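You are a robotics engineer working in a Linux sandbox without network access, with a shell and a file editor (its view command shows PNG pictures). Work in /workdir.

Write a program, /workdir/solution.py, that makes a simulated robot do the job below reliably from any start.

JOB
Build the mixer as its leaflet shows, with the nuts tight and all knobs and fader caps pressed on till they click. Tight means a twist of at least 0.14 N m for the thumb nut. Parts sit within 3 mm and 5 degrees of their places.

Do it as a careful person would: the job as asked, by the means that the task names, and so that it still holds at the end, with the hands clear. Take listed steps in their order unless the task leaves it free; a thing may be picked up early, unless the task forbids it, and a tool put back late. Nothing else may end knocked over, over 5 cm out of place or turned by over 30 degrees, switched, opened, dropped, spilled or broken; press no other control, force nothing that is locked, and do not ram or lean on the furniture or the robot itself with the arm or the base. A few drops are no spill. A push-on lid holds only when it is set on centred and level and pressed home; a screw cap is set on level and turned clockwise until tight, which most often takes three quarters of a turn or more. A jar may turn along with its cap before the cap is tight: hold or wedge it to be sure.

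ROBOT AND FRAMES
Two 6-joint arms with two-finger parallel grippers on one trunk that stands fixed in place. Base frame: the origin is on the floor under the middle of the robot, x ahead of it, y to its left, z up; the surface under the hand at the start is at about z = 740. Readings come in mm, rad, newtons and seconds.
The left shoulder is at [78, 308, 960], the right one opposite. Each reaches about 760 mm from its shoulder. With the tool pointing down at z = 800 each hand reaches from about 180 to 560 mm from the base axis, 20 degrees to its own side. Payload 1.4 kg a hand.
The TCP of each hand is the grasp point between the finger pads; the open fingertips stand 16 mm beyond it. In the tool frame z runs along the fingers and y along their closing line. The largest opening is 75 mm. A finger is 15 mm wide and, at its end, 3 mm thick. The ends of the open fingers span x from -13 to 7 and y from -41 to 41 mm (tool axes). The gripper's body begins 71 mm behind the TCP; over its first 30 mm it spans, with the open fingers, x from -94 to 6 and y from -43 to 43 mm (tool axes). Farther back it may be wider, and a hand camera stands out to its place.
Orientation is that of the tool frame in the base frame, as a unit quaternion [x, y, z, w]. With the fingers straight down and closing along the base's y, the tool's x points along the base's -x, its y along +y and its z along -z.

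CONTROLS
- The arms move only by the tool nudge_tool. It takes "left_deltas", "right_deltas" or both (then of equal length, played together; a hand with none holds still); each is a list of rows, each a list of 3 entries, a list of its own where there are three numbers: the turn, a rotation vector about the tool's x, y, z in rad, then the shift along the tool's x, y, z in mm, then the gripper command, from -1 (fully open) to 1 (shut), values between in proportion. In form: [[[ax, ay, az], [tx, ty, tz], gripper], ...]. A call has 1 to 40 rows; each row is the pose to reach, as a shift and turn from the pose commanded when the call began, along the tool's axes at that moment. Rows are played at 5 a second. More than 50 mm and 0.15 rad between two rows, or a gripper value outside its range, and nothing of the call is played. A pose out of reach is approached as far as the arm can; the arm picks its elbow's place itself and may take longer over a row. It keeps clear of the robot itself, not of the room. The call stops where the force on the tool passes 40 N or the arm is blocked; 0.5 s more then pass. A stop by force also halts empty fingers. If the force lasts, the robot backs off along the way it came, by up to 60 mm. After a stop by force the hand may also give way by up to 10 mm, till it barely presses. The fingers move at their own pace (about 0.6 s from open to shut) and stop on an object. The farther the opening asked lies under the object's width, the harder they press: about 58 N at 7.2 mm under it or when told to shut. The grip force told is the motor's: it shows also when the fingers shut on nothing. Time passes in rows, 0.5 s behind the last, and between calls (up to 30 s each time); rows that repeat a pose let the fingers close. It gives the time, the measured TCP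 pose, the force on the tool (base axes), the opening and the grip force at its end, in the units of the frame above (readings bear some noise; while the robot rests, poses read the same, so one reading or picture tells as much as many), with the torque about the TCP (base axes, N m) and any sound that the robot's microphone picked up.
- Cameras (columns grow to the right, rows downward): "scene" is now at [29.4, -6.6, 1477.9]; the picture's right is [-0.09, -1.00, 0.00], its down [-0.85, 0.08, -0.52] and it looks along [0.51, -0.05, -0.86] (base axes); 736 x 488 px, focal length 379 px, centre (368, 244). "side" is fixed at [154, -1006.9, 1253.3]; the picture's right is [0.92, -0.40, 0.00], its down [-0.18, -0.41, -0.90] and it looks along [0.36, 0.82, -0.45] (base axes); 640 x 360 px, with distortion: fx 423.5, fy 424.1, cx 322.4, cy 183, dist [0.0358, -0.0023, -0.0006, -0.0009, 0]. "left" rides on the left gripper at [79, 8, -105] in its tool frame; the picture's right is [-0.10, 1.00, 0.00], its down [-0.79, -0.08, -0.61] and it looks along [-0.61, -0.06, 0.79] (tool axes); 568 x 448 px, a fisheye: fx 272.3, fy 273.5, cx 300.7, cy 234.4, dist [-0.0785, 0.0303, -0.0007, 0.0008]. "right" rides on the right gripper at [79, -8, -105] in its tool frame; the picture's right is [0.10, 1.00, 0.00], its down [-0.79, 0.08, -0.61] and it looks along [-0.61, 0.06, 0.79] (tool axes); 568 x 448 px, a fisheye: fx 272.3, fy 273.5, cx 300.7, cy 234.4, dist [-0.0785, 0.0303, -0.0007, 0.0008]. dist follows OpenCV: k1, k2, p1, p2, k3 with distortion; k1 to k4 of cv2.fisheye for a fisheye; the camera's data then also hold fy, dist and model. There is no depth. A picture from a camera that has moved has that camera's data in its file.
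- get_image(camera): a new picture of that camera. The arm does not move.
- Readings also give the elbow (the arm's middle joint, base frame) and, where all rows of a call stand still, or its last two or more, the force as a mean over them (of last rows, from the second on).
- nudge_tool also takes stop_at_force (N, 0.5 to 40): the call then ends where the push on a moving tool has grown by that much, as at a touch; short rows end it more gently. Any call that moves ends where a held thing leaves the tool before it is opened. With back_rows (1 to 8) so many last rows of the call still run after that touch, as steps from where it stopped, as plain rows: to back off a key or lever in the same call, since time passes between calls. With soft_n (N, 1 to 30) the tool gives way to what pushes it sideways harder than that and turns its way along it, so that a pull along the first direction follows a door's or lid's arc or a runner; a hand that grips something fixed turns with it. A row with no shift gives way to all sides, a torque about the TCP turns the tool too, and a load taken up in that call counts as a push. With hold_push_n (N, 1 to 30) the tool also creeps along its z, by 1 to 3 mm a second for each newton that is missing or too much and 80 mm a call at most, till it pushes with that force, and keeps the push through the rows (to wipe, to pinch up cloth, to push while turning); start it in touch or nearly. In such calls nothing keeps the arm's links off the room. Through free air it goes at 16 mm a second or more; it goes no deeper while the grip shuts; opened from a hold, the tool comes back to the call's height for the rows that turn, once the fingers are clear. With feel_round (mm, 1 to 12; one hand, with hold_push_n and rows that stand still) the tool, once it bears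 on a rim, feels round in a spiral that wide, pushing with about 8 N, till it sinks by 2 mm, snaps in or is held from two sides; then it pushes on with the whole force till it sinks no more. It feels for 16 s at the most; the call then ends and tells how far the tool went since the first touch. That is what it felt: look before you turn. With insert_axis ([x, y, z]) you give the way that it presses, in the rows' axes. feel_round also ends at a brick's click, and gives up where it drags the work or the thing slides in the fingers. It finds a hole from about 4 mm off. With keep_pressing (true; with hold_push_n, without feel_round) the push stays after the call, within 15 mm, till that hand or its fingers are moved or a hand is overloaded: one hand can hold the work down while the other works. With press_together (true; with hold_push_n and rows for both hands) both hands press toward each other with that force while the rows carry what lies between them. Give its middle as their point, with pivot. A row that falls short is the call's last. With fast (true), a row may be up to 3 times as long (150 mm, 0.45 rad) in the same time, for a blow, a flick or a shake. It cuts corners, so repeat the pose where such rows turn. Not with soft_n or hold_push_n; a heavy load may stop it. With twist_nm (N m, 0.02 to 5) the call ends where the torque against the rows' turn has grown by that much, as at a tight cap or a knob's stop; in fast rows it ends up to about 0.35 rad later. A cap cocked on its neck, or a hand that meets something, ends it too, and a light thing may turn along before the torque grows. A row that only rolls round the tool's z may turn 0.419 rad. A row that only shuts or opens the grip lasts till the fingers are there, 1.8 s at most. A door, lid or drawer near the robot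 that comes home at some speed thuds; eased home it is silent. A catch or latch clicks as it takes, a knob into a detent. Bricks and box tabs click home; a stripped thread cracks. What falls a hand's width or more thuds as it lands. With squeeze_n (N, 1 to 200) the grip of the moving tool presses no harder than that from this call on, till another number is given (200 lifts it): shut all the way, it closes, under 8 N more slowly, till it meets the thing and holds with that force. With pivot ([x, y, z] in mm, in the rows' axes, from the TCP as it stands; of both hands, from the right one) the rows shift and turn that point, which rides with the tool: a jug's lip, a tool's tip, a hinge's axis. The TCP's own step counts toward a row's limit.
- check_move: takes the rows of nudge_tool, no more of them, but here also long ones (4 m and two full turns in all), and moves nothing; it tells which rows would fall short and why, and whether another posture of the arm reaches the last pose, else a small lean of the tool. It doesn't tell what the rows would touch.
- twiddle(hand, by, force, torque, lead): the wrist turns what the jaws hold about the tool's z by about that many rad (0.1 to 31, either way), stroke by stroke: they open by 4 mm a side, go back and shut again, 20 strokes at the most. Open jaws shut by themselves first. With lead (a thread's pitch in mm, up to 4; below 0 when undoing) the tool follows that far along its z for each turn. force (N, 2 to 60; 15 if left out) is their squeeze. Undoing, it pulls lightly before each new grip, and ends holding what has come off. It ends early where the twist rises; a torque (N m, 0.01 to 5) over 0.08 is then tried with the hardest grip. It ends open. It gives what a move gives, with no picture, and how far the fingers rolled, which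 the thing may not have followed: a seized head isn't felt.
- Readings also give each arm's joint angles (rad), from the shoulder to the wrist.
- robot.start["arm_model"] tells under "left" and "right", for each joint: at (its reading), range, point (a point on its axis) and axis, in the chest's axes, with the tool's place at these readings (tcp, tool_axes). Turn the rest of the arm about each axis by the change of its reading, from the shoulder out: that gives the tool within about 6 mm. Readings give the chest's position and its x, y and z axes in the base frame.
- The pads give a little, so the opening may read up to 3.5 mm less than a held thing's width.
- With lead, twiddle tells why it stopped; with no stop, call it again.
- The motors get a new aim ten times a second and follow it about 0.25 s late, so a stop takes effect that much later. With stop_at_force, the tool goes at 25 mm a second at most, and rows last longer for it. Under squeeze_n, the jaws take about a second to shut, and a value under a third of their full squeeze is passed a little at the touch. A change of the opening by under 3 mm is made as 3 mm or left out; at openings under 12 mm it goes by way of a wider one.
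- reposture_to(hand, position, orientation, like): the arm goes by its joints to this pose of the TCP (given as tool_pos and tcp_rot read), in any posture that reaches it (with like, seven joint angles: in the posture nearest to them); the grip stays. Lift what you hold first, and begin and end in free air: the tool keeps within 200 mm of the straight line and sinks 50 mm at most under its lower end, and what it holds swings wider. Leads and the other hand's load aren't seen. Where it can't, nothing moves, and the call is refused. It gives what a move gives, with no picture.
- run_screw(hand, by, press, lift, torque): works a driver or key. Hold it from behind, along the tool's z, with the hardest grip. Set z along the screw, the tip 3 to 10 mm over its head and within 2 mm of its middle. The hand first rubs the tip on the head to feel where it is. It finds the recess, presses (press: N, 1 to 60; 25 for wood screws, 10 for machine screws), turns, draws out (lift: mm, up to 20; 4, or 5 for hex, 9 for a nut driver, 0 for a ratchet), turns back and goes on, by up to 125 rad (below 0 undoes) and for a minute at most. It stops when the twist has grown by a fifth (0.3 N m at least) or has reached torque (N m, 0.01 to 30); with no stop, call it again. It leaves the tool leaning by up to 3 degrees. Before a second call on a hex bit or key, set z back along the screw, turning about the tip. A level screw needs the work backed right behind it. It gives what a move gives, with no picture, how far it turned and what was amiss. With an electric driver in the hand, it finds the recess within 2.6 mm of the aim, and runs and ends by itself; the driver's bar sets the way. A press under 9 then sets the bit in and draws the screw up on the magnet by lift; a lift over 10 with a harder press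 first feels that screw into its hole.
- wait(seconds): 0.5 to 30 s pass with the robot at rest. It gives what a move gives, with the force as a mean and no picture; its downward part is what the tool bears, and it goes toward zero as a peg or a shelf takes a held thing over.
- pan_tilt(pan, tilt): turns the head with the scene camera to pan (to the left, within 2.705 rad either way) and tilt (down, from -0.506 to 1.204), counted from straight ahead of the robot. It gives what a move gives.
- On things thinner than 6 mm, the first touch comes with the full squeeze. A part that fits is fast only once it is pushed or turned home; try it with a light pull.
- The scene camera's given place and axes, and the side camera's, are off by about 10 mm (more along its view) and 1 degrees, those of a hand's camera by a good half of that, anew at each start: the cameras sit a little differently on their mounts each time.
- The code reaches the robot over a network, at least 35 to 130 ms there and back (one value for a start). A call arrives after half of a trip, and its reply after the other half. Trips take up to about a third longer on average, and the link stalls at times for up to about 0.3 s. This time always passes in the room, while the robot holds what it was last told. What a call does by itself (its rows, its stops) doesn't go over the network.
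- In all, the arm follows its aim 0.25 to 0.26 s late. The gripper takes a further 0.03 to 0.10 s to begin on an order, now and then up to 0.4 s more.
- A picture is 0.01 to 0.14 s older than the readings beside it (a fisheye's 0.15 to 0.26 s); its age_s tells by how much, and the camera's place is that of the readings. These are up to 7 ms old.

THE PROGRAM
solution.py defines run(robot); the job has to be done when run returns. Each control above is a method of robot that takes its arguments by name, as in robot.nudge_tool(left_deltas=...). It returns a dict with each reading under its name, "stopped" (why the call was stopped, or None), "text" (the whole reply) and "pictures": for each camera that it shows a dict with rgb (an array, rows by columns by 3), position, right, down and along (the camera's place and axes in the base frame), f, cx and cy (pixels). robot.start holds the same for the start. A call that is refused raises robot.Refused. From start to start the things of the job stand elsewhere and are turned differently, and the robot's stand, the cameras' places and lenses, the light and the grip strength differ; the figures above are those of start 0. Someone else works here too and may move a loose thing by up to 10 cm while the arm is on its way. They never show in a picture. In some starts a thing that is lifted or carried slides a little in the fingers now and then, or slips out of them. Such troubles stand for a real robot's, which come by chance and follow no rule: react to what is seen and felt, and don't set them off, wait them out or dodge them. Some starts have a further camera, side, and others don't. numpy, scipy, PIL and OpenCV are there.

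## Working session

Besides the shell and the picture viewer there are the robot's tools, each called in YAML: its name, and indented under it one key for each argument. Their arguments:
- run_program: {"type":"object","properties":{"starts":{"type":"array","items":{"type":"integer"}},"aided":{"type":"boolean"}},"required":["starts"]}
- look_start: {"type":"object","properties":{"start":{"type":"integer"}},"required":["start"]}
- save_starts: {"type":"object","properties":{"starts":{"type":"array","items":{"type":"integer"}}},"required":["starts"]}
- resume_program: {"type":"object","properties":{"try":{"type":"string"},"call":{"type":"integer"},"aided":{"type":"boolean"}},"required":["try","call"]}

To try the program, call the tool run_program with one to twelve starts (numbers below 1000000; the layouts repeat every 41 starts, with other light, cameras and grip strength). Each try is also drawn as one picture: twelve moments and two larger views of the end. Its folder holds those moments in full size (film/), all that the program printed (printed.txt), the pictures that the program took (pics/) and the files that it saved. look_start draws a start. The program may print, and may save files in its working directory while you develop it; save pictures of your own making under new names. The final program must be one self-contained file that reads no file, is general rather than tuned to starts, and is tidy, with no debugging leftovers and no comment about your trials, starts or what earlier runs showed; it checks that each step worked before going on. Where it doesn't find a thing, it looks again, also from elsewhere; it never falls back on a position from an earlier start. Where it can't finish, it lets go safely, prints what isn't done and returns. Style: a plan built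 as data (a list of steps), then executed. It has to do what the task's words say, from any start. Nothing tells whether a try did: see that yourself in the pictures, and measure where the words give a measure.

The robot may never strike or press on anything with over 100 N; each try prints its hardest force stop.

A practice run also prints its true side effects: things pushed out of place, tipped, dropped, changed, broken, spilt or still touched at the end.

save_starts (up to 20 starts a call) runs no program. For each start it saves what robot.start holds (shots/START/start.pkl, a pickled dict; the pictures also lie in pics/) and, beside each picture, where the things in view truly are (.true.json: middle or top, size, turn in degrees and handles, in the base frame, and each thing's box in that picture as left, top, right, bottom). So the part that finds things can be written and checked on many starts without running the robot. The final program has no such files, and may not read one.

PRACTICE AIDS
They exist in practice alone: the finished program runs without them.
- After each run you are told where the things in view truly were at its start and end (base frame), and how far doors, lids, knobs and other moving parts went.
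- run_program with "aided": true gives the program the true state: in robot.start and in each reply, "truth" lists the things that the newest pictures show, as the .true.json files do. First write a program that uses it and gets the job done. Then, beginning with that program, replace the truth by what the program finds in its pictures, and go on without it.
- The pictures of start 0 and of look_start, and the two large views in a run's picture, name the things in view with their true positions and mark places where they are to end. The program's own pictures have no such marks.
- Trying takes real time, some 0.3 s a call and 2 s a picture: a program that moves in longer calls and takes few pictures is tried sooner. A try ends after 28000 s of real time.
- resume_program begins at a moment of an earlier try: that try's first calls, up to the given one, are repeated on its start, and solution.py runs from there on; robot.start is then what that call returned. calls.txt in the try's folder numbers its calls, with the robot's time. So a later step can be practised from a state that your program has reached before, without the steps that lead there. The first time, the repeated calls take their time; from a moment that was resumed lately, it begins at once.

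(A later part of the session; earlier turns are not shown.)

```bash
cd /workdir && ls && wc -l src/*.py mixer.py && cat solution.py && cat full.py && cat mk.sh
```

```text
__pycache__
cal.pkl
crop.py
dv.py
e1.py
ed.py
ev.py
exp1.py
full.py
gs.pkl
gs2.pkl
hist.py
hx.py
ids.sh
kin.py
legs.sh
lg.py
lib.py
mdl.py
mixer.py
mk.sh
mont.py
nh.pkl
nutviews.pkl
o.sh
ob.py
pics
poses.pkl
poses2.pkl
runs
shots
show.py
sm.py
solution.py
src
start0
sv.py
t1.py
t10.py
t11.py
t12.py
t13.py
t14.py
t15.py
t16.py
t17.py
t18.py
t19.py
t2.py
t20.py
t21.py
t22.py
t23.py
t24.py
t25.py
t26.py
t27.py
t28.py
t29.py
t3.py
t30.py
t31.py
t32.py
t33.py
t34.py
t35.py
t36.py
t37.py
t38.py
t39.py
t4.py
t40.py
t41.py
t42.py
t43.py
t44.py
t45.py
t46.py
t47.py
t48.py
t49.py
t4b.py
t4c.py
t5.py
t50.py
t51.py
t52.py
t53.py
t54.py
t55.py
t56.py
t57.py
t58.py
t59.py
t6.py
t60.py
t61.py
t62.py
t63.py
t64.py
t65.py
t66.py
t67.py
t68.py
t69.py
t7.py
t70.py
t71.py
t8.py
t9.py
touches.pkl
trk.py
truth.py
v
yb.pkl
   158 src/a_geometry.py
   262 src/b_vision.py
   144 src/c_models.py
   288 src/d_rig.py
   182 src/e_views.py
   237 src/f_bench.py
   411 src/g_planning.py
   373 src/h_work.py
   205 src/i_parts.py
    47 src/j_plan.py
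  2307 mixer.py
  4614 total
import sys; sys.path.insert(0,'/workdir')
from hx import *
def run(robot):
  with quiet(1):
    robot=harness(robot); dropper(robot,[0,1,2,3]); w=Assembly(robot)
    for step in make_plan()[:5]:
        if not M.carry_out(w,*step): w.give_up(); print('GAVE UP',step[0]); break
    else: print('cards done')
import sys; sys.path.insert(0,'/workdir')
from hx import *
def run(robot):
  with quiet(1):
    M.run(harness(robot))
cat /workdir/src/[a-z]_*.py > /workdir/mixer.py
```

```bash
cd /workdir && cat src/h_*.py
```

```text
# ---------------------------------------------------------------- handling the large things

class Handling:
    """Takes, carries and sets down things, always by what the hand's camera shows just before."""

    def __init__(self, robot):
        self.rig = Rig(robot)
        self.bench = Bench(self.rig)
        self.planner = Planner(self.bench)
        for arm in self.rig.arms:
            arm.find_fingers(Picture(robot.start["pictures"][arm.name]))

    def park(self, arm):
        goal = outlook(arm, *PARKING)
        if norm(gap_between(arm.pose, goal)[3:]) > 40:
            arm.travel(goal)

    def carry(self, arm, goal):
        arm.follow(self.planner.low_way(arm, goal), step=20)

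    def hover(self, arm, thing, place, height, within=1.0, width=None):
        """Brings a hand, or what it holds, over a place on a large thing; gives the thing's pose as seen from there."""
        def over(T, height):
            return backed(T @ place @ (inv(arm.load.pose) if arm.load else np.eye(4)), height)

        if arm.load and arm.load.kind in PART_MODELS:
            self.carry(arm, arm.within_reach(over(self.bench.place(thing), height + 10)))
        else:
            arm.travel(arm.raised(over(self.bench.place(thing), 0)), width)
        for _ in range(6):
            view = View(arm)
            seen = self.bench.sight(view, thing)
            if arm.load:
                self.refit(view, thing, seen, arm.load.pose)
            goal = over(seen, height)
            miss = gap_between(arm.pose, goal)
            if norm(miss[3:]) < within + 1 and norm(miss[:3]) < 1.5 * DEG:
                return seen
            if ease(goal, arm.side) < -0.15:
                raise Trouble(f"the {thing} is out of reach")
            if norm(miss[3:5]) > 12:
                arm.travel(goal)
            arm.settle(goal, within, 1 * DEG, 3, known=norm(miss[3:5]) > 12)
        raise Trouble(f"the hand does not come to rest over the {thing}")

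    def refit(self, view, thing, seen, guess):
        """Measures how a card or part sits in the fingers. A part's height is taken from the guess."""
        arm, load = view.arm, view.arm.load
        spread = (0.05, 0.01, 0.01, 1, 4, 4) if load.kind == "card" else (0.01, 0.01, 0.02, 3, 3, 0.2)
        behind = [view.fingers, (self.bench.model(thing) + GROUND, inv(view.camera) @ seen)]
        fits = []
        for y, z in itertools.product((0, -6, 6), (0, -7, -14, 7)) if load.kind == "card" else [(0, 0)]:
            fits.append(Fit(view.picture, load.solids, arm.tool_in_camera @ guess @ shift(0, y, z), spread, behind,
                            reaches=(8, 5, 3, 2, 2), spacing=2.0))
            if fits[-1].quality > 0.54:
                break
        fit = max(fits, key=lambda fit: fit.quality)
        load.pose = inv(arm.tool_in_camera) @ fit.pose if fit.quality > 0.42 else guess

    def close_on(self, arm, load):
        arm.grip(0)
        if not load.least < arm.opening < load.most:
            raise Trouble(f"the fingers missed the {load.kind}")
        arm.load = load

    def let_go(self, arm, width, height=CRUISE):
        arm.relax()
        arm.load = None
        arm.grip(width)
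        arm.rise(height)

    def look_for(self, arm, part, goal, width):
        """Brings a loose part's pose up to date from over a hand's goal, or else from beside it."""
        bench, before = self.bench, part.pose
        out = part.place - ARM_BASE[:2] * [1, arm.side]
        plain = on_table(*part.place, np.arctan2(out[1], out[0])) @ hand_pose((-40, 0, before[2, 3] - TABLE), 0, 30 * DEG)
        for look in (shift(z=45) @ goal, shift(-20, 50, 85) @ goal, shift(-20, -50, 85) @ goal, shift(z=95) @ plain):
            arm.travel(arm.within_reach(look), width)
            view = View(arm)
            if before[2, 3] > TABLE + 30:
                on_case = inv(bench.place("case")) @ part.pose
                part.pose = levelled(bench.sight(view, "case") @ on_case)
            else:
                bench.notice(view)
            found = view.find_part(part.kind, part.pose)
            if found is not None:
                yaw = wrap(yaw_of(found) - yaw_of(before), np.pi) if part.kind == "cap" else 0.0
                part.pose = pose(about_z(yaw_of(before) + yaw), found[:3, 3])
                return
        raise Trouble(f"the {part.kind} part is not where it was")

    def pick(self, part, transfer):
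        """Takes a loose part off the table or the faceplate."""
        arm = transfer.arm
        self.park(self.rig.other(arm))
        self.look_for(arm, part, part.pose @ transfer.take, transfer.width + 12)
        over = arm.within_reach(shift(z=17) @ part.pose @ transfer.take)
        arm.move(arm.raised(over, arm.pose[2, 3] - TABLE), over)
        arm.settle(over, 1.5, 1.5 * DEG, 3, known=True)
        arm.lower(part.pose @ transfer.take)
        self.close_on(arm, Load(part.kind, PART_MODELS[part.kind], transfer.leave, transfer.width - 4.5, transfer.width + 3))
        self.bench.parts.remove(part)

    def set_down(self, arm, spot):
        """Stands the part in a hand on the table or the faceplate, if the spot is still free."""
        goal, kind = spot @ inv(arm.load.pose), arm.load.kind
        over = arm.within_reach(shift(z=34) @ goal)
        self.carry(arm, over)
        arm.settle(over, 2, 1 * DEG, 3, known=True)
        if any(norm(part.pose[:3, 3] - spot[:3, 3]) < 28 for part in self.bench.notice(View(arm))):
            raise Trouble(f"the spot for the {kind} part is taken")
        arm.lower(shift(z=5) @ goal)
        arm.move(shift(z=-3) @ goal, step=3)
        self.let_go(arm, arm.opening + 14)
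        self.bench.parts.append(Part(kind, spot))

    def draw_in(self, part):
        """Slides a part that no hand can take closer to the robot."""
        arm, poses = self.planner.rake(part)
        self.park(self.rig.other(arm))
        before = part.place
        self.look_for(arm, part, poses[0], 0)
        poses = [arm.within_reach(shift(*part.place - before) @ T) for T in poses]
        arm.travel(arm.within_reach(shift(z=25) @ poses[0]))
        arm.settle(shift(z=10) @ poses[0], 2, 1 * DEG, 4)
        arm.move(*shift(z=-6) @ poses, step=5, rest=2)
        self.let_go(arm, 0)
        self.park(arm)
        self.bench.survey()

    def clear(self, path, half, berth):
        """Moves the loose parts away that a large thing's path would come nearer to than berth."""
        for _ in range(24):
            options = []
            for part in self.planner.in_the_way(path, half, berth):
                spots = self.planner.spots(part, lambda places: outside(path, half, places).min(0) > berth + 14)
                transfers = ((self.planner.transfer(part, spot, 8), spot) for spot in spots[:120:3])
                options += itertools.islice(((t, spot, part) for t, spot in transfers if np.isfinite(t.cost)), 1)
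                if options:
                    break
            if not options:
                return
            transfer, spot, part = options[0]
            self.pick(part, transfer)
            self.set_down(transfer.arm, spot)

    def place_case(self):
        """Draws the case within easy reach of both hands, its faders' side towards the robot."""
        for _ in range(8):
            path = self.planner.case_way()
            if path is None:
                return
            self.clear(path, CASE_HALF, CASE_BERTH)
            self.drag_case(path)
        raise Trouble("the case does not get to its place")

    def drag_case(self, path):
        tracks, arms = self.planner.case_grips(path), self.rig.arms
        self.rig.move({arm: [arm.raised(arm.pose), arm.raised(tracks[arm][0])] for arm in arms}, 22)
        for arm in arms:
            hold = inv(path[0]) @ tracks[arm][0]
            goal = self.hover(arm, "case", hold, 14, 1.5) @ hold
            if norm(gap_between(goal, tracks[arm][0])[3:]) > 20:
                raise Trouble("the case has been moved")
            arm.lower(goal)
            tracks[arm] = shift(*gap_between(tracks[arm][0], goal)[3:] + 5 * UP) @ tracks[arm]
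        self.rig.play({arm: [arm.aim] * 3 for arm in arms}, 0, squeeze_n=200)
        if not all(1.5 < arm.opening < 12 for arm in arms):
            raise Trouble("the fingers missed the case")
        stopped = self.rig.drag(tracks)
        self.rig.move({arm: [shift(z=tracks[arm][0, 2, 3] - 5 - arm.pose[2, 3]) @ arm.pose] for arm in arms}, step=5)
        self.rig.play({arm: [arm.aim] * 3 for arm in arms}, 22)
        reached = norm(tracks[arms[0]][:, :3, 3] - arms[0].pose[:3, 3], axis=1).argmin()
        self.rig.move({arm: [arm.within_reach(shift(z=22) @ arm.pose), arm.raised(arm.pose)] for arm in arms}, step=20)
        self.rig.calibration.put("case", path[reached])
        for arm in arms:
            self.bench.sight(View(arm), "case")
        if stopped:
            raise Trouble("the case stuck on its way")

    def fit_card(self, column):
        """Moves a card from the rack, or from wherever it has fallen, into its slot in the case."""
        bench, seat = self.bench, shift(COLUMNS[column], 0, CASE_FLOOR)
        if column in bench.carded:
            return self.check_card(self.rig.left, column)
        self.place_case()
        end = bench.place("case") @ seat
        arm = self.draw_card(column == 3, end) if bench.stray is None else self.recover_card(end)
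        self.slide_in(arm, seat)
        bench.carded.add(column)
        self.check_card(arm, column)

    def draw_card(self, main, end):
        """Takes the next card out of the rack; gives the arm that holds it."""
        bench = self.bench
        slot = MAIN_SLOT if main else min(bench.racked - {MAIN_SLOT})
        start = shift(RACK_SLOTS[slot], 0, RACK_FLOOR)
        arm, hold = self.planner.card_grip(main, bench.place("rack") @ start, end)
        self.park(self.rig.other(arm))
        goal = self.hover(arm, "rack", start @ hold, 44, width=26) @ start @ hold
        arm.lower(goal)
        self.close_on(arm, Load("card", card_model(main), hold, *CARD_WIDTHS[main]))
        bench.racked.remove(slot)
        self.lift_card(arm, goal)
        return arm

    def lift_card(self, arm, goal):
        arm.move(shift(z=30) @ goal, arm.within_reach(shift(z=65) @ goal), step=12)

    def recover_card(self, end):
        """Takes up a stray card, in several moves if need be, until an arm holds it by its faces; gives that arm."""
        bench, main = self.bench, self.bench.main_is_out
        for _ in range(6):
            arm, hold, rest = self.planner.stray_leg(end)
            height, opening, widths = (44, 22, CARD_WIDTHS[main]) if rest is None else (25, PIN_OPENING, (1, 10.5))
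            self.park(self.rig.other(arm))
            goal = self.hover(arm, "card", hold, height, width=opening) @ hold
            arm.lower(goal)
            self.close_on(arm, Load("card", card_model(main), hold, *widths))
            bench.stray = None
            self.lift_card(arm, goal)
            if rest is None:
                return arm
            self.rest_card(arm, rest)
        raise Trouble("the card cannot be stood up")

    def rest_card(self, arm, rest):
        """Stands or lays the card in a hand on the table."""
        load = arm.load
        arm.follow(arm.way_to(shift(z=25) @ rest @ inv(load.pose), 170))
        for _ in range(2):
            arm.settle(shift(z=25) @ rest @ inv(load.pose), 2, 0.7 * DEG, 4)
            view = View(arm)
            fit = locate(view.picture, stray_model(self.bench.main_is_out), view.held[0][1], (0.05, 0.05, 0.05, 3, 3, 3),
                         [view.fingers, (GROUND, inv(view.camera) @ on_table(0, 0))], 15)
            if fit.quality > 0.8 * FAIR_FIT["card"]:
                load.pose = inv(arm.tool_in_camera) @ fit.pose
        goal = rest @ inv(load.pose)
        arm.lower(shift(z=6) @ goal)
        arm.move(shift(z=-3) @ goal, step=3)
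        self.let_go(arm, arm.opening + 12)
        self.bench.stray = rest

    def slide_in(self, arm, seat):
        """Lowers the card in a hand into a slot of the case, presses it home and lets go."""
        for _ in range(4):
            goal = self.hover(arm, "case", seat, 42, 0.8) @ seat @ inv(arm.load.pose)
            arm.move(goal, step=5)
            if gap_between(goal, arm.pose)[5] < 8:
                arm.move(shift(z=-10) @ goal, step=3, rest=2)
                if gap_between(goal, arm.pose)[5] < 2.5:
                    return self.let_go(arm, 26)
            arm.relax()
            arm.move(arm.within_reach(shift(z=62) @ goal), step=12)
        raise Trouble("the card does not go into its slot")

    def look_at_case(self, arm, anew=False):
        """A view of the case from over it, and the case's pose in that camera's frame."""
        case = self.bench.place("case")
        if anew or outside(case, CASE_HALF, arm.pose[:2, 3])[0] > 25:
            self.park(self.rig.other(arm))
            arm.travel(arm.within_reach(case @ hand_pose((-20 * arm.side, -20, 150), (90 - 30 * arm.side) * DEG, 8 * DEG)))
        view = View(arm)
        return view, inv(view.camera) @ self.bench.sight(view, "case")

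    def check_card(self, arm, column):
        view, case = self.look_at_case(arm)
        seat = case @ shift(COLUMNS[column], 0, CASE_FLOOR)
        others = case_model() + [s for k in self.bench.carded - {column} for s in card_model(k == 3, COLUMNS[k], CASE_FLOOR)]
        fit = Fit(view.picture, card_model(column == 3), seat, (0.02, 0.03, 0.02, 3, 3, 3),
                  [view.fingers, (others, case)], reaches=(6, 4, 2.5, 2), spacing=2.5)
        if fit.quality < 0.45 or norm(untwist(inv(seat) @ fit.pose)[3:]) > 4:
            self.bench.carded.remove(column)
            raise Trouble("the card does not sit in its slot")

    def fit_plate(self):
        """Brings the faceplate within reach, in several moves if need be, and lays it on the case."""
        bench, arm = self.bench, None
        for _ in range(7):
            if bench.closed:
                return self.check_plate(self.rig.left if arm is None else self.rig.other(arm))
            self.place_case()
            arm = self.rig.left if bench.place("plate")[1, 3] > bench.place("case")[1, 3] else self.rig.right
            hold, path, height = self.planner.plate_leg(arm)
            if height == OVER_CASE:
                self.lay_plate(arm, hold, path)
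            else:
                self.clear(path[-1:] if height else path, PLATE_HALF, PLATE_BERTH)
                self.park(self.rig.other(arm))
                self.take_plate(arm, hold, path[0], height)
                self.carry_plate(arm, path, height)
                self.leave_plate(arm, path[-1])
        raise Trouble("the faceplate does not get onto the case")

    def take_plate(self, arm, hold, expected, height):
        seen = self.hover(arm, "plate", hold, 36, 1.5, 28)
        if norm(gap_between(seen, expected)[3:5]) > 20:
            raise Trouble("the faceplate has been moved")
        arm.lower(seen @ hold)
        self.close_on(arm, Load("plate", plate_model(), hold, 3, 14))
        if height:
            arm.move(arm.within_reach(shift(z=OVER_PARTS) @ seen @ hold), step=10)
            view = View(arm)
            fit = locate(view.picture, plate_model(), view.held[0][1], (0.1, 0.1, 0.1, 10, 10, 10), [view.fingers], 25)
            held = inv(arm.tool_in_camera) @ fit.pose
            if fit.quality < 0.6 or (arm.pose @ held)[2, 3] < TABLE + 15:
                raise Trouble("the faceplate does not hang in the fingers")
            arm.load.pose = held

    def carry_plate(self, arm, path, height):
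        goals = [arm.within_reach(shift(z=height) @ T @ inv(arm.load.pose)) for T in path]
        if height:
            arm.settle(goals[0], 5, 1 * DEG, 3)
        if arm.move(*goals, step=20, rest=3)["stopped"] if height else self.rig.drag({arm: goals}):
            raise Trouble("the faceplate met something")

    def leave_plate(self, arm, place):
        arm.move(shift(z=-3) @ place @ inv(arm.load.pose), step=6, rest=2)
        self.rig.calibration.put("plate", arm.pose @ arm.load.pose)
        self.let_go(arm, 28)
        self.bench.sight(View(arm), "plate")

    def lay_plate(self, arm, hold, path):
        """One hand lays the faceplate over the shafts and studs while the other one's camera watches."""
        bench, watcher = self.bench, self.rig.other(arm)
        self.park(arm)
        post = bench.place("case") @ hand_pose((-120 * watcher.side, -40, 178), 90 * DEG, 20 * DEG)
        watcher.travel(watcher.within_reach(post), FULL_OPENING)
        self.take_plate(arm, hold, path[0], OVER_CASE)
        case = bench.sight(View(watcher), "case")
        if norm(gap_between(case, path[-1])[3:5]) > 20:
            raise Trouble("the case has been moved")
        self.carry_plate(arm, path, OVER_CASE)

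        def watch():
            view = View(watcher)
            fit = locate(view.picture, plate_model(), inv(view.camera) @ arm.pose @ arm.load.pose, LOOSE, [view.fingers], 25)
            if fit.quality < 0.55:
                raise Trouble("the faceplate is not to be seen over the case")
            arm.load.pose = inv(arm.pose) @ view.camera @ fit.pose
            return inv(case) @ view.camera @ fit.pose

        def goal(height):
            return case @ shift(z=height) @ inv(arm.load.pose)

        corners = np.array([(x, y, 0) for x, y in STUDS])
        watch()
        for _ in range(3):
            for _ in range(5):
                arm.settle(goal(SHAFT_TOP + 5), 0.6, 0.3 * DEG, 4)
                off = apply(watch(), corners) - corners - (SHAFT_TOP + 5) * UP
                if norm(off[:, :2], axis=1).max() < 1.1 and abs(off[:, 2]).max() < 3:
                    break
            for height in (STUD_TOP + 3, PLATE_FOOT + 4, PLATE_FOOT - 5):
                arm.move(goal(height), step=3, rest=2)
                if apply(watch(), corners)[:, 2].max() > max(height + 7, PLATE_FOOT + 3):
                    break
            else:
                self.let_go(arm, 28)
                bench.closed = True
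                return
            arm.move(goal(SHAFT_TOP + 10), step=5)
            watch()
        raise Trouble("the faceplate does not go over the shafts")

    def check_plate(self, arm):
        view, case = self.look_at_case(arm)
        seat = case @ shift(z=PLATE_FOOT)
        fit = Fit(view.picture, plate_model(), seat, LOOSE, [view.fingers])
        if fit.quality < 0.6 or norm(untwist(inv(seat) @ fit.pose)[3:]) > 3:
            raise Trouble("the faceplate does not lie flat on the case")
```

```bash
cd /workdir && cat src/g_*.py
```

```text
# ---------------------------------------------------------------- choosing grips, places and ways

TILTS = np.arange(0, 53, 4) * DEG
STEEPEST_FIT = 33 * DEG  # a hand that leans more cannot see whether a part is over its pin
FACING = -90 * DEG  # the mixer's yaw when its faders are nearest to the robot
CASE_HALF, PLATE_HALF = (137, 91), (125, 90)
CASE_BERTH, PLATE_BERTH = 31.0, 20.0  # a part that stands nearer to one of them cannot be taken
OVER_PARTS, OVER_CASE = 45.0, 104.0  # heights at which the faceplate is carried
WIDTHS = {"nut": (19,), "red": (17,), "blue": (17,), "yellow": (17,), "black": (28,), "cap": (24, 13)}
CARD_WIDTHS = {False: (6, 13), True: (0.4, 4)}  # what the fingers read on a channel card and on the main card
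PIN_OPENING = 15.0  # of fingers that are to take a card by a shaft or its lever
FINGER_HEIGHTS = {"nut": 2.8, "cap": 3.5}  # of the fingertips over a part's foot; knobs are held higher


def turned(angles):
    return np.array([pose(about_z(angle)) for angle in angles])


def pinch(tilt, height=0.0):
    """The tool pose that leans towards +x with its fingertips over the origin, their lowest corner at height."""
    ahead = 6 * max(0, np.tan(tilt - 20 * DEG))
    return hand_pose((ahead, 0, height + 6 * abs(np.sin(tilt))), 0, tilt) @ shift(-1.2, 0, -16)


def hand_points(opening):
    """Points on the outside of the fingers, the gripper's body and its camera, in the tool's frame."""
    zs, *columns = np.array(FINGER)[::-1].T
    points = []
    for z, s in itertools.product((16, 10, 3, -5, -14, -24, -35, -48, -60), SIGNS):
        x0, x1, _, thickness = (np.interp(z, zs, column) for column in columns)
        margin = 0.14 * max(0, -14 - z)
        xs = np.linspace(x0 - margin, x1 + margin, 3 if z > -20 else 5)
        points += [(x, s * (opening / 2 + y), z) for x in xs for y in (0, thickness + margin)]
    points += itertools.product(np.linspace(-97, 9, 7), np.linspace(-46, 46, 7), [-68])
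    points += itertools.product([-100], np.linspace(-46, 46, 7), (-66, -84, -102))
    points += itertools.product((-97, -62, -27, 9), (-46, -15, 15, 46), [-150])
    points += [(x, y, z) for x, z in ((66, -115), (80, -104), (93, -94), (112, -119)) for y in (-24, 0, 24)]
    return np.array(points + [(x, 0, -100) for x in (25, 40, 55)], float)


def clearance(poses, opening, relief):
    """How high the hand stays over a relief, for one tool pose or many."""
    points = hand_points(opening) @ np.swapaxes(poses[..., :3, :3], -1, -2) + poses[..., None, :3, 3]
    return (points[..., 2] - TABLE - relief[cells(points)]).min(-1)


def awkwardness(arm, poses, lift):
    """A cost, in degrees of tilt, for tool poses that are to be left or reached from `lift` mm above."""
    margin = np.minimum(ease(poses, arm.side), ease(shift(z=lift) @ poses, arm.side))
    roll = backward(poses, arm.side)[..., 5]
    costs = 8 * (1 - np.cos(roll - arm.rig.favourite_roll)) + 40 * np.maximum(0.1 - margin, 0)
    return np.where((margin > 0) & (arm.room_aside(poses) > 35), costs, np.inf)


class Grips:
    """Every way in which an arm can hold a small part at T, by tilt, yaw and width, with its cost."""

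    def __init__(self, arm, kind, T, relief, lift):
        self.arm, self.widths = arm, WIDTHS[kind]
        yaws = np.arange(0, 360, 90 if kind == "cap" else 15) * DEG + (90 * DEG if kind == "cap" else 0)
        holds = turned(yaws) @ np.array([pinch(tilt, FINGER_HEIGHTS.get(kind, 5.0)) for tilt in TILTS])[:, None]
        self.holds = holds.reshape(len(TILTS), -1, len(self.widths), 4, 4)[:, :, ::-1]
        self.costs = awkwardness(arm, T @ self.holds, lift)
        for k, width in enumerate(self.widths):
            costs = self.costs[..., k]
            usable = np.isfinite(costs)
            costs[usable] += np.where(clearance(T @ self.holds[:, :, k][usable], width + 12, relief) > 0.5, 0, np.inf)

    def best(self, tilt, k):
        return self.holds[tilt, self.costs[tilt, :, k].argmin(), k]

    def room(self):
        """For each grip on a round part, how far (rad) the hand can turn clockwise from it."""
        usable = np.isfinite(self.costs)
        steps = np.logical_and.accumulate([np.roll(usable, k, 1) for k in range(usable.shape[1])]).sum(0)
        return np.maximum(steps - 1, 0) * 2 * np.pi / usable.shape[1]


class Transfer:
    """The cheapest way to take a part with one set of grips and leave it with another."""

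    def __init__(self, start, end):
        costs = start.costs.min(1) + end.costs.min(1) + TILTS[:, None] / DEG
        tilt, k = np.unravel_index(costs.argmin(), costs.shape)
        self.arm, self.cost, self.width = start.arm, costs[tilt, k], start.widths[k]
        self.take, self.leave = start.best(tilt, k), end.best(tilt, k)


def face_holds(main):
    """Holds on a card's two faces from above, in which it can be pushed into a slot."""
    return np.array([shift(y=0 if main else -17) @ pose(about_z(90 * DEG)) @ pinch(tilt, 21.5) for tilt in TILTS[4:]])


def pin_holds(main):
    """Holds on a card's shafts and lever, which can be had when it lies flat, and a cost for each."""
    pins = [(y, 53) for y in shaft_rows(main)] + [(FADER_ROW, 50)] * (not main)
    choices = list(itertools.product(pins, (0, 180), range(-40, 41, 10), (-90, -75, -60, -48, -41, 46, 52, 60, 75, 90, 105)))
    holds = [shift(0, *pin) @ hand_pose((0, 0, 0), (half + skew) * DEG, tilt * DEG) @ shift(-1.2, 0, -12.5)
             for pin, half, skew, tilt in choices]
    return np.array(holds), np.array([abs(skew) + abs(y) / 4 for (y, _), _, skew, _ in choices])


def hold_costs(arm, places, holds, opening, relief):
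    """The cost of each hold on a card at each place; the fingertips may bear on what it lies on."""
    rows = awkwardness(arm, places[:, None] @ holds, 40)
    for place, row in zip(places, rows):
        usable = np.isfinite(row)
        row[usable] += np.where(clearance(place @ holds[usable], opening, relief) > -2.5, 0, np.inf)
    return rows


def rim(half, step=14):
    """Points on and within the outline of a rectangle."""
    xs, ys = (np.linspace(-h, h, int(2 * h / step) + 2) for h in half)
    return np.array([(x, y, 0, 1) for x in xs for y in ys if abs(x) == xs[-1] or abs(y) == ys[-1] or x in xs[::4] and y in ys[::4]])


def under(poses, half, image):
    """An image's values under a rectangle, for each of its poses."""
    return image[cells(rim(half) @ np.swapaxes(poses, -1, -2))]


def outside(poses, half, points):
    """How far points lie outside a rectangle, for each of its poses."""
    local = (np.reshape(points, (-1, 2)) - poses[..., None, :2, 3]) @ poses[..., :2, :2]
    return (abs(local) - half).max(-1)


def glide(start, end, turn):
    """Poses along a straight way on which a thing turns evenly by an angle."""
    way = end[:3, 3] - start[:3, 3]
    parts = np.linspace(0, 1, int(max(norm(way) / 12, abs(turn) / (4 * DEG))) + 2)
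    return np.array([pose(about_z(part * turn) @ start[:3, :3], start[:3, 3] + part * way) for part in parts])


def turns_between(start, end):
    short = wrap(yaw_of(end) - yaw_of(start))
    return short, short - np.copysign(2 * np.pi, short)


class Planner:
    """Works out moves on the bench's map."""

    def __init__(self, bench):
        self.bench, self.arms = bench, bench.rig.arms

    def transfer(self, part, goal, lift=25):
        """The best way for either arm to carry a part straight to a goal."""
        relief = self.bench.obstacles([part])
        return min((Transfer(Grips(arm, part.kind, part.pose, relief, 8), Grips(arm, part.kind, goal, relief, lift))
                    for arm in self.arms), key=lambda transfer: transfer.cost)

    def seat_grips(self, arm, seat, relief):
        """The grips with which an arm can put a part on its seat and, if it is a nut, begin to turn it."""
        grips = Grips(arm, seat.kind, self.bench.place("case") @ seat.home, relief, 30)
        if seat.kind == "nut":
            grips.costs = np.where(grips.room() > 0.7, grips.costs - 5 * np.minimum(grips.room(), 2), np.inf)
        # Looking in over a corner, the camera sees too little of the faceplate past the fingers.
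        grips.costs += 60 * np.maximum(np.cross(UP, grips.holds[..., :3, 1]) @ seat.home[:3, 3] / 135 - 0.5, 0)
        grips.costs[TILTS > STEEPEST_FIT] = np.inf
        return grips

    def fitting(self, seat):
        """The loose part that is easiest to put on a seat, and its transfer."""
        ends = [self.seat_grips(arm, seat, self.bench.obstacles()) for arm in self.arms]
        options = [(part, Transfer(Grips(end.arm, part.kind, part.pose, self.bench.obstacles([part]), 8), end))
                   for part in self.bench.parts if part.kind == seat.kind for end in ends]
        if not options:
            raise Trouble(f"no {seat.kind} part is to be seen")
        return min(options, key=lambda option: option[1].cost)

    def stroke(self, seat):
        """The arm, the hold and the angle of the clockwise stroke that runs a nut down soonest."""
        home, relief, options = self.bench.place("case") @ seat.home, self.bench.obstacles(), []
        relief[norm(GRID - home[:2, 3], axis=-1) < 16] = PLATE_TOP
        for arm in self.arms:
            grips = Grips(arm, "nut", home, relief, 30)
            for tilt, holds, room in zip(TILTS, grips.holds, grips.room()):
                options.append((min(room.max(), 4) - 2 * tilt, arm, holds[room.argmax(), 0], room.max()))
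        _, arm, hold, angle = max(options, key=lambda option: option[0] + 9 * (option[3] > 0.5))
        if angle < 0.5:
            raise Trouble("there is no room to turn the nut")
        return arm, hold, angle

    def poke(self, top):
        """The arm and the pose of shut fingers that press most squarely on a place on the mixer."""
        holds = turned(np.arange(0, 360, 15) * DEG) @ np.array([pinch(tilt) for tilt in TILTS])[:, None]
        costs = np.array([awkwardness(arm, self.bench.place("case") @ top @ holds, 30) + TILTS[:, None] / DEG for arm in self.arms])
        arm, tilt, yaw = np.unravel_index(costs.argmin(), costs.shape)
        return self.arms[arm], holds[tilt, yaw]

    def rake(self, part):
        """The arm and the tool poses with which shut fingers, laid on their side, bear on a far part and slide it closer."""
        corners, relief = np.vstack([solid.corners for solid in PART_MODELS[part.kind]]), self.bench.obstacles([part])
        wide = cv2.dilate(relief, disc(14))
        choices = (6, 2, -2, -6), (0, 12, -12, 24, -24), (50, 54, 58, 62), (98, -98), self.arms
        for beyond, aside, tilt, roll, arm in itertools.product(*choices):
            out = part.place - ARM_BASE[:2] * [1, arm.side]
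            start = on_table(*part.place, np.arctan2(out[1], out[0]) + aside * DEG)
            far_edge = apply(inv(start) @ part.pose, corners)[:, 0].max()
            hold = hand_pose((far_edge + beyond, 0, corners[:, 2].max()), 0, tilt * DEG) @ pose(about_z(roll * DEG), (0, 0, -16))
            way = np.array([start @ shift(-back) for back in range(0, 50, 8)])
            if ease(way @ hold, arm.side).min() > 0 and clearance(way @ hold, 0, relief).min() > 2 and not wide[cells(way[:, :3, 3])].any():
                return arm, way @ hold
        raise Trouble(f"the {part.kind} part is out of reach")

    def spot_for(self, arm):
        """A free place on the table where a hand can stand the part that it holds."""
        held, relief = arm.pose @ arm.load.pose, self.bench.obstacles()
        for spot in self.spots(Part(arm.load.kind, held)):
            places = spot @ turned(np.arange(0, 360, 15) * DEG)
            poses = places @ inv(arm.load.pose)
            costs = awkwardness(arm, poses, 25) + np.where(clearance(shift(z=4) @ poses, arm.opening + 14, relief) > 0, 0, np.inf)
            if np.isfinite(costs.min()):
                return places[costs.argmin()]
        raise Trouble(f"there is no room to put the {arm.load.kind} part down")

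    def low_way(self, arm, goal):
        """The way on which a hand takes its part to a goal no higher than it must, so that a slip does little harm."""
        way, relief = np.array(arm.way_to(goal, 0, 18)[:-1]), self.bench.obstacles()
        feet = (way @ arm.load.pose)[:, :3, 3]
        below = np.maximum(cv2.dilate(relief, disc(22))[cells(feet)], 18)
        lifts = 8 - np.minimum(feet[:, 2] - TABLE - below, clearance(way, arm.opening, cv2.dilate(relief, disc(6))))
        heights = np.minimum(way[:, 2, 3] - TABLE + np.maximum(lifts, 0), CRUISE)
        heights = np.lib.stride_tricks.sliding_window_view(np.pad(heights, 1), 3).max(1)
        return [arm.raised(T, height) for T, height in zip(way, heights)] + [goal]

    def spots(self, part, keep_clear=lambda places: True):
        """Places on the table where a part can stand well away from all else, handiest first."""
        taken = (self.bench.obstacles([part]) > 0) | ~self.bench.table & ~self.bench.low
        room, inland = (cv2.distanceTransform(mask.astype(np.uint8), cv2.DIST_L2, 5)[::6, ::6] * CELL
                        for mask in (~taken, self.bench.table))
        places = GRID[::6, ::6]
        reach = np.min([norm(places - ARM_BASE[:2] * [1, arm.side], axis=-1) for arm in self.arms], 0)
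        costs = 0.5 * np.maximum(reach, 440) + 0.1 * norm(places - part.place, axis=-1) + 0.15 * inland - 2 * np.minimum(room, 42)
        costs += 0.5 * np.maximum(BODY_FRONT + 150 - places[..., 0], 0)
        good = (room > 27) & (inland > 24) & (reach > 220)
        places, costs = places[good], costs[good]
        costs = np.where(keep_clear(places), costs, np.inf)
        return [on_table(*places[k], FACING) for k in np.argsort(costs) if np.isfinite(costs[k])]

    def in_the_way(self, path, half, margin):
        near = outside(path, half, [part.place for part in self.bench.parts]).reshape(len(path), -1).min(0) < margin
        return [part for part, hit in zip(self.bench.parts, near) if hit]

    def passable(self, path, half, relief, height=0.0):
        """Whether a thing can follow a path; the first bit of it may be as tight as its place is."""
        far = norm((path - path[0])[:, :2] @ [*half, 0, 1], axis=1) > 25
        return (under(path[far], np.add(half, 6), relief) <= height).all()

    def case_way(self):
        """The path on which the case gets to the handiest free place; None if it stands well enough."""
        bench, relief = self.bench, self.bench.obstacles(["case", "parts"])
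        now, places = bench.place("case"), [part.place for part in bench.parts]
        goals = np.array([on_table(x, y, FACING) for x in range(410, 620, 10) for y in range(-90, 91, 10)])
        goals = goals[(under(goals, np.add(CASE_HALF, 12), relief) == 0).all(-1) & under(goals, CASE_HALF, bench.table).all(-1)]
        if len(goals) == 0:
            raise Trouble("there is no room for the case")

        def distance(T):
            return np.maximum(T[..., 0, 3], 425) + 0.6 * abs(T[..., 1, 3])

        def overhangs(T):
            return ~under(T, np.subtract(CASE_HALF, 25), bench.table).all(-1)

        slack = 60 if bench.carded else 40
        if distance(now) < distance(goals).min() + slack and abs(wrap(yaw_of(now) - FACING)) < 12 * DEG and not overhangs(now):
            return None
        for goal in goals[np.argsort(distance(goals) + 5 * (outside(goals, CASE_HALF, places) < CASE_BERTH).sum(-1))][:40]:
            turns = turns_between(now, goal)
            paths = [glide(now, goal, turns[0])] if abs(turns[0]) < 60 * DEG else []
            if not (paths and self.passable(paths[0], CASE_HALF, relief)):
                paths = []
                pivots = [goal[:3, 3] + (dx, dy, 0) for dx in (0, 25, 50, 75) for dy in (0, -30, 30, -60, 60)] + [now[:3, 3]]
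                for pivot, turn in itertools.product(pivots, turns):
                    if abs(turn) < 200 * DEG and pivot[0] < 525 and abs(pivot[1]) < 100:
                        first, second = (pose(T[:3, :3], pivot) for T in (now, goal))
                        paths.append(np.vstack([glide(now, first, 0), glide(first, second, turn), glide(second, goal, 0)]))
            paths = [path for path in paths if self.passable(path, CASE_HALF, relief)]
            if paths:
                return min(paths, key=lambda path: len(path) + 6 * len(self.in_the_way(path, CASE_HALF, CASE_BERTH)) + 2 * overhangs(path).sum())
        raise Trouble("there is no way for the case")

    def case_grips(self, path):
        """For each arm its tool poses along as much of the path as the two can drag the case in one go."""
        relief, beyond, closed = self.bench.obstacles(["parts"]), self.bench.obstacles(["parts", "case"]), self.bench.closed
        points = [(x, -15, PLATE_FOOT + 18) for x in (-HANDLE_X, HANDLE_X)] if closed else [(x, y, PLATE_FOOT + 2.7) for x, y in STUDS]
        tracks = (path @ np.c_[points, np.ones(len(points))].T)[:, :3].transpose(2, 0, 1)
        options = []
        for arm in self.arms:
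            yaws = [wrap(yaw_of(path[0]) - FACING, np.pi)] if closed else np.array([0, -15, -30]) * arm.side * DEG
            holds = (turned(yaws) @ np.array([pinch(tilt) for tilt in TILTS])[:, None]).reshape(-1, 4, 4)
            options.append([])
            for track in tracks:
                poses = np.array([shift(*point) for point in track]) @ holds[:, None]
                usable = np.isfinite(awkwardness(arm, poses[:, 0], 25)) & (closed | (clearance(poses[:, 0], 22, relief) > 0))
                usable = usable[:, None] & (ease(poses, arm.side) > 0) & (clearance(poses, 22, beyond) > 0)
                usable = np.logical_and.accumulate(usable, 1).sum(1)
                best = (usable * holds[:, 2, 2] ** 2).argmax()
                options[-1].append(poses[best, :usable[best]])
        pairs = []
        for left, right in itertools.permutations(range(len(points)), 2):
            span = tracks[left] - tracks[right]
            apart = np.logical_and.accumulate((span[:, 1] > 110) & (norm(span, axis=1) > 200)).sum()
            count = min(apart, len(options[0][left]), len(options[1][right]))
            pairs.append((count, norm(tracks[left, 0] - tracks[right, 0]) - max(tracks[left, 0, 0], tracks[right, 0, 0]), left, right))
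        count, _, left, right = max(pairs)
        if count < min(3, len(path)):
            raise Trouble("the case is out of reach")
        return dict(zip(self.arms, (options[0][left][:count], options[1][right][:count])))

    def card_grip(self, main, start, end):
        """The arm and the hold with which a card gets from one place to another."""
        holds = face_holds(main)
        costs = np.array([awkwardness(arm, start @ holds, 65) + awkwardness(arm, end @ holds, 65) + TILTS[4:] / DEG
                          for arm in self.arms])
        if not np.isfinite(costs).any():
            raise Trouble("the card is out of reach")
        arm, hold = np.unravel_index(costs.argmin(), costs.shape)
        return self.arms[arm], holds[hold]

    def card_rests(self, arm, relief):
        """The poses in which a card can stand on the table near an arm, or lie there on either face."""
        stands = np.array([on_table(x, y * arm.side, yaw * DEG)
                           for x in range(340, 700, 40) for y in range(-20, 700, 40) for yaw in range(0, 360, 20)])
        room = cv2.distanceTransform(((relief == 0) & self.bench.table).astype(np.uint8), cv2.DIST_L2, 5) * CELL
        stands = stands[under(stands, (5, 55), room).min(-1) > 42]
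        return np.vstack([stands] + [stands @ pose(rotation([0, -s * 90 * DEG, 0]), (30 * s, 0, CARD_LYING)) for s in SIGNS])

    def rest_for_card(self, arm):
        """A free place on the table where a hand can leave the card that it holds."""
        relief = self.bench.obstacles()
        rests = self.card_rests(arm, relief)
        costs = hold_costs(arm, rests, inv(arm.load.pose)[None], arm.opening + 12, relief)[:, 0]
        if not np.isfinite(costs).any():
            raise Trouble("there is no room to put the card down")
        return rests[costs.argmin()]

    def stray_leg(self, end):
        """A stray card's next move on its way to `end`: the arm, the hold, and where it is set down, if it must be.

        A fallen card is taken by a pin and stood on its foot; if no hand can do that where it lies, it is laid elsewhere.
        """
        bench, relief, options = self.bench, self.bench.obstacles(["card"]), []
        now, faces, (pins, effort) = bench.stray[None], face_holds(bench.main_is_out), pin_holds(bench.main_is_out)
        for arm in self.arms:
            finish = awkwardness(arm, end @ faces, 65) + TILTS[4:] / DEG
            direct = hold_costs(arm, now, faces, 22, relief)[0] + finish
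            options.append((direct.min(), arm, faces[direct.argmin()], None))
            taking, rests = hold_costs(arm, now, pins, PIN_OPENING, relief)[0] + effort, self.card_rests(arm, relief)
            if np.isfinite(direct.min()) or not np.isfinite(taking).any() or len(rests) == 0:
                continue
            holding = hold_costs(arm, rests, pins, PIN_OPENING, relief) + 2 * effort * (rests[:, 2, 2:3] > 0.5)
            by_rest = (hold_costs(arm, rests, faces, 26, relief) + finish).min(1)
            for _ in range(2):
                by_rest = np.minimum(by_rest, (holding + effort + (holding + by_rest[:, None]).min(0)).min(1) + 150)
            costs = taking + holding + by_rest[:, None]
            rest, hold = np.unravel_index(costs.argmin(), costs.shape)
            options.append((costs[rest, hold] + 150, arm, pins[hold], rests[rest]))
        cost, *leg = min(options, key=lambda option: option[0])
        if not np.isfinite(cost):
            raise Trouble("no hand can take the card where it lies")
        return leg

    def plate_leg(self, arm):
        """The plate's next move: the hold, the path over the table and the height at which it is followed."""
        bench = self.bench
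        now, seat = bench.place("plate"), bench.place("case") @ shift(z=PLATE_FOOT)
        ends = list(itertools.product((-HANDLE_X, HANDLE_X), SIGNS))
        lifts = np.array([shift(x, 32 * s) @ pose(about_z(-s * 90 * DEG)) @ pinch(tilt, 5)
                          for x, s in ends for tilt in TILTS[:11]])
        drags = np.array([shift(x, 22 * s, HANDLE_Z) @ pose(rotation([0, lean * DEG, 0]) @ about_z(-s * 90 * DEG))
                          @ hand_pose((0, 0, 0), 0, tilt) @ shift(0, 0, -5)
                          for x, s in ends for lean in range(-50, 51, 10) for tilt in TILTS[::2].tolist() + [TILTS[-1]]])
        relief, around_it = bench.obstacles(["plate", "parts"]), bench.obstacles(["plate"])
        lifts_now, drags_now = (awkwardness(arm, now @ holds, lift) + np.arccos(-holds[:, 2, 2]) / DEG / 2
                                + np.where(clearance(now @ holds, 28, around_it) > 0, 0, np.inf)
                                for holds, lift in ((lifts, 45), (drags, 5)))
        onto_case = np.where(lifts[:, 0, 3] * arm.side < 0, awkwardness(arm, seat @ lifts, 45), np.inf)
        direct = lifts_now + onto_case
        for hold, turn in itertools.product(lifts[np.argsort(direct)[:np.isfinite(direct).sum()]], turns_between(now, seat)):
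            path = glide(now, bench.place("case"), turn)
            if (ease(shift(z=45) @ path @ hold, arm.side) > 0).all() and self.passable(path, PLATE_HALF, relief, OVER_CASE):
                return hold, path, OVER_CASE
        goals = np.array([on_table(x, y * arm.side, yaw * DEG)
                          for x in range(360, 700, 30) for y in range(210, 540, 30) for yaw in range(0, 360, 15)])
        goals = goals[(under(goals, np.add(PLATE_HALF, 18), relief) == 0).all(-1) & under(goals, PLATE_HALF, bench.table).all(-1)]
        clutter = 60 * (outside(goals, PLATE_HALF, [part.place for part in bench.parts]) < 28).sum(-1)
        holding = awkwardness(arm, goals[:, None] @ lifts, 70) + np.arccos(-lifts[:, 2, 2]) / DEG / 2
        by_hold = onto_case
        for _ in range(4):
            by_goal = (holding + by_hold).min(1) + clutter + 100
            by_hold = np.minimum(by_hold, (holding + by_goal[:, None]).min(0))
        by_goal += norm(goals[:, :2, 3] - now[:2, 3], axis=1) / 10
        drags, drags_now = drags[np.isfinite(drags_now)], drags_now[np.isfinite(drags_now)]
        costs = np.hstack([holding + lifts_now, awkwardness(arm, goals[:, None] @ drags, 5) + drags_now + 60]) + by_goal[:, None]
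        legs, holds = [], np.vstack([lifts, drags])
        for goal, hold in zip(*np.unravel_index(np.argsort(costs, axis=None)[:3000], costs.shape)):
            if not np.isfinite(costs[goal, hold]) or legs and costs[goal, hold] > min(legs)[0]:
                break
            height = OVER_PARTS if hold < len(lifts) else 0.0
            for turn in turns_between(now, goals[goal]):
                path = glide(now, goals[goal], turn)
                if (ease(shift(z=height) @ path @ holds[hold], arm.side) > 0).all() and self.passable(path, PLATE_HALF, relief):
                    swept = 0 if height else 60 * len(self.in_the_way(path, PLATE_HALF, PLATE_BERTH)) + abs(turn) / DEG / 3
                    legs.append((costs[goal, hold] + swept, len(legs), holds[hold], path, height))
        if not legs:
            raise Trouble("there is no way to bring the faceplate within reach")
        return min(legs)[2:]
```

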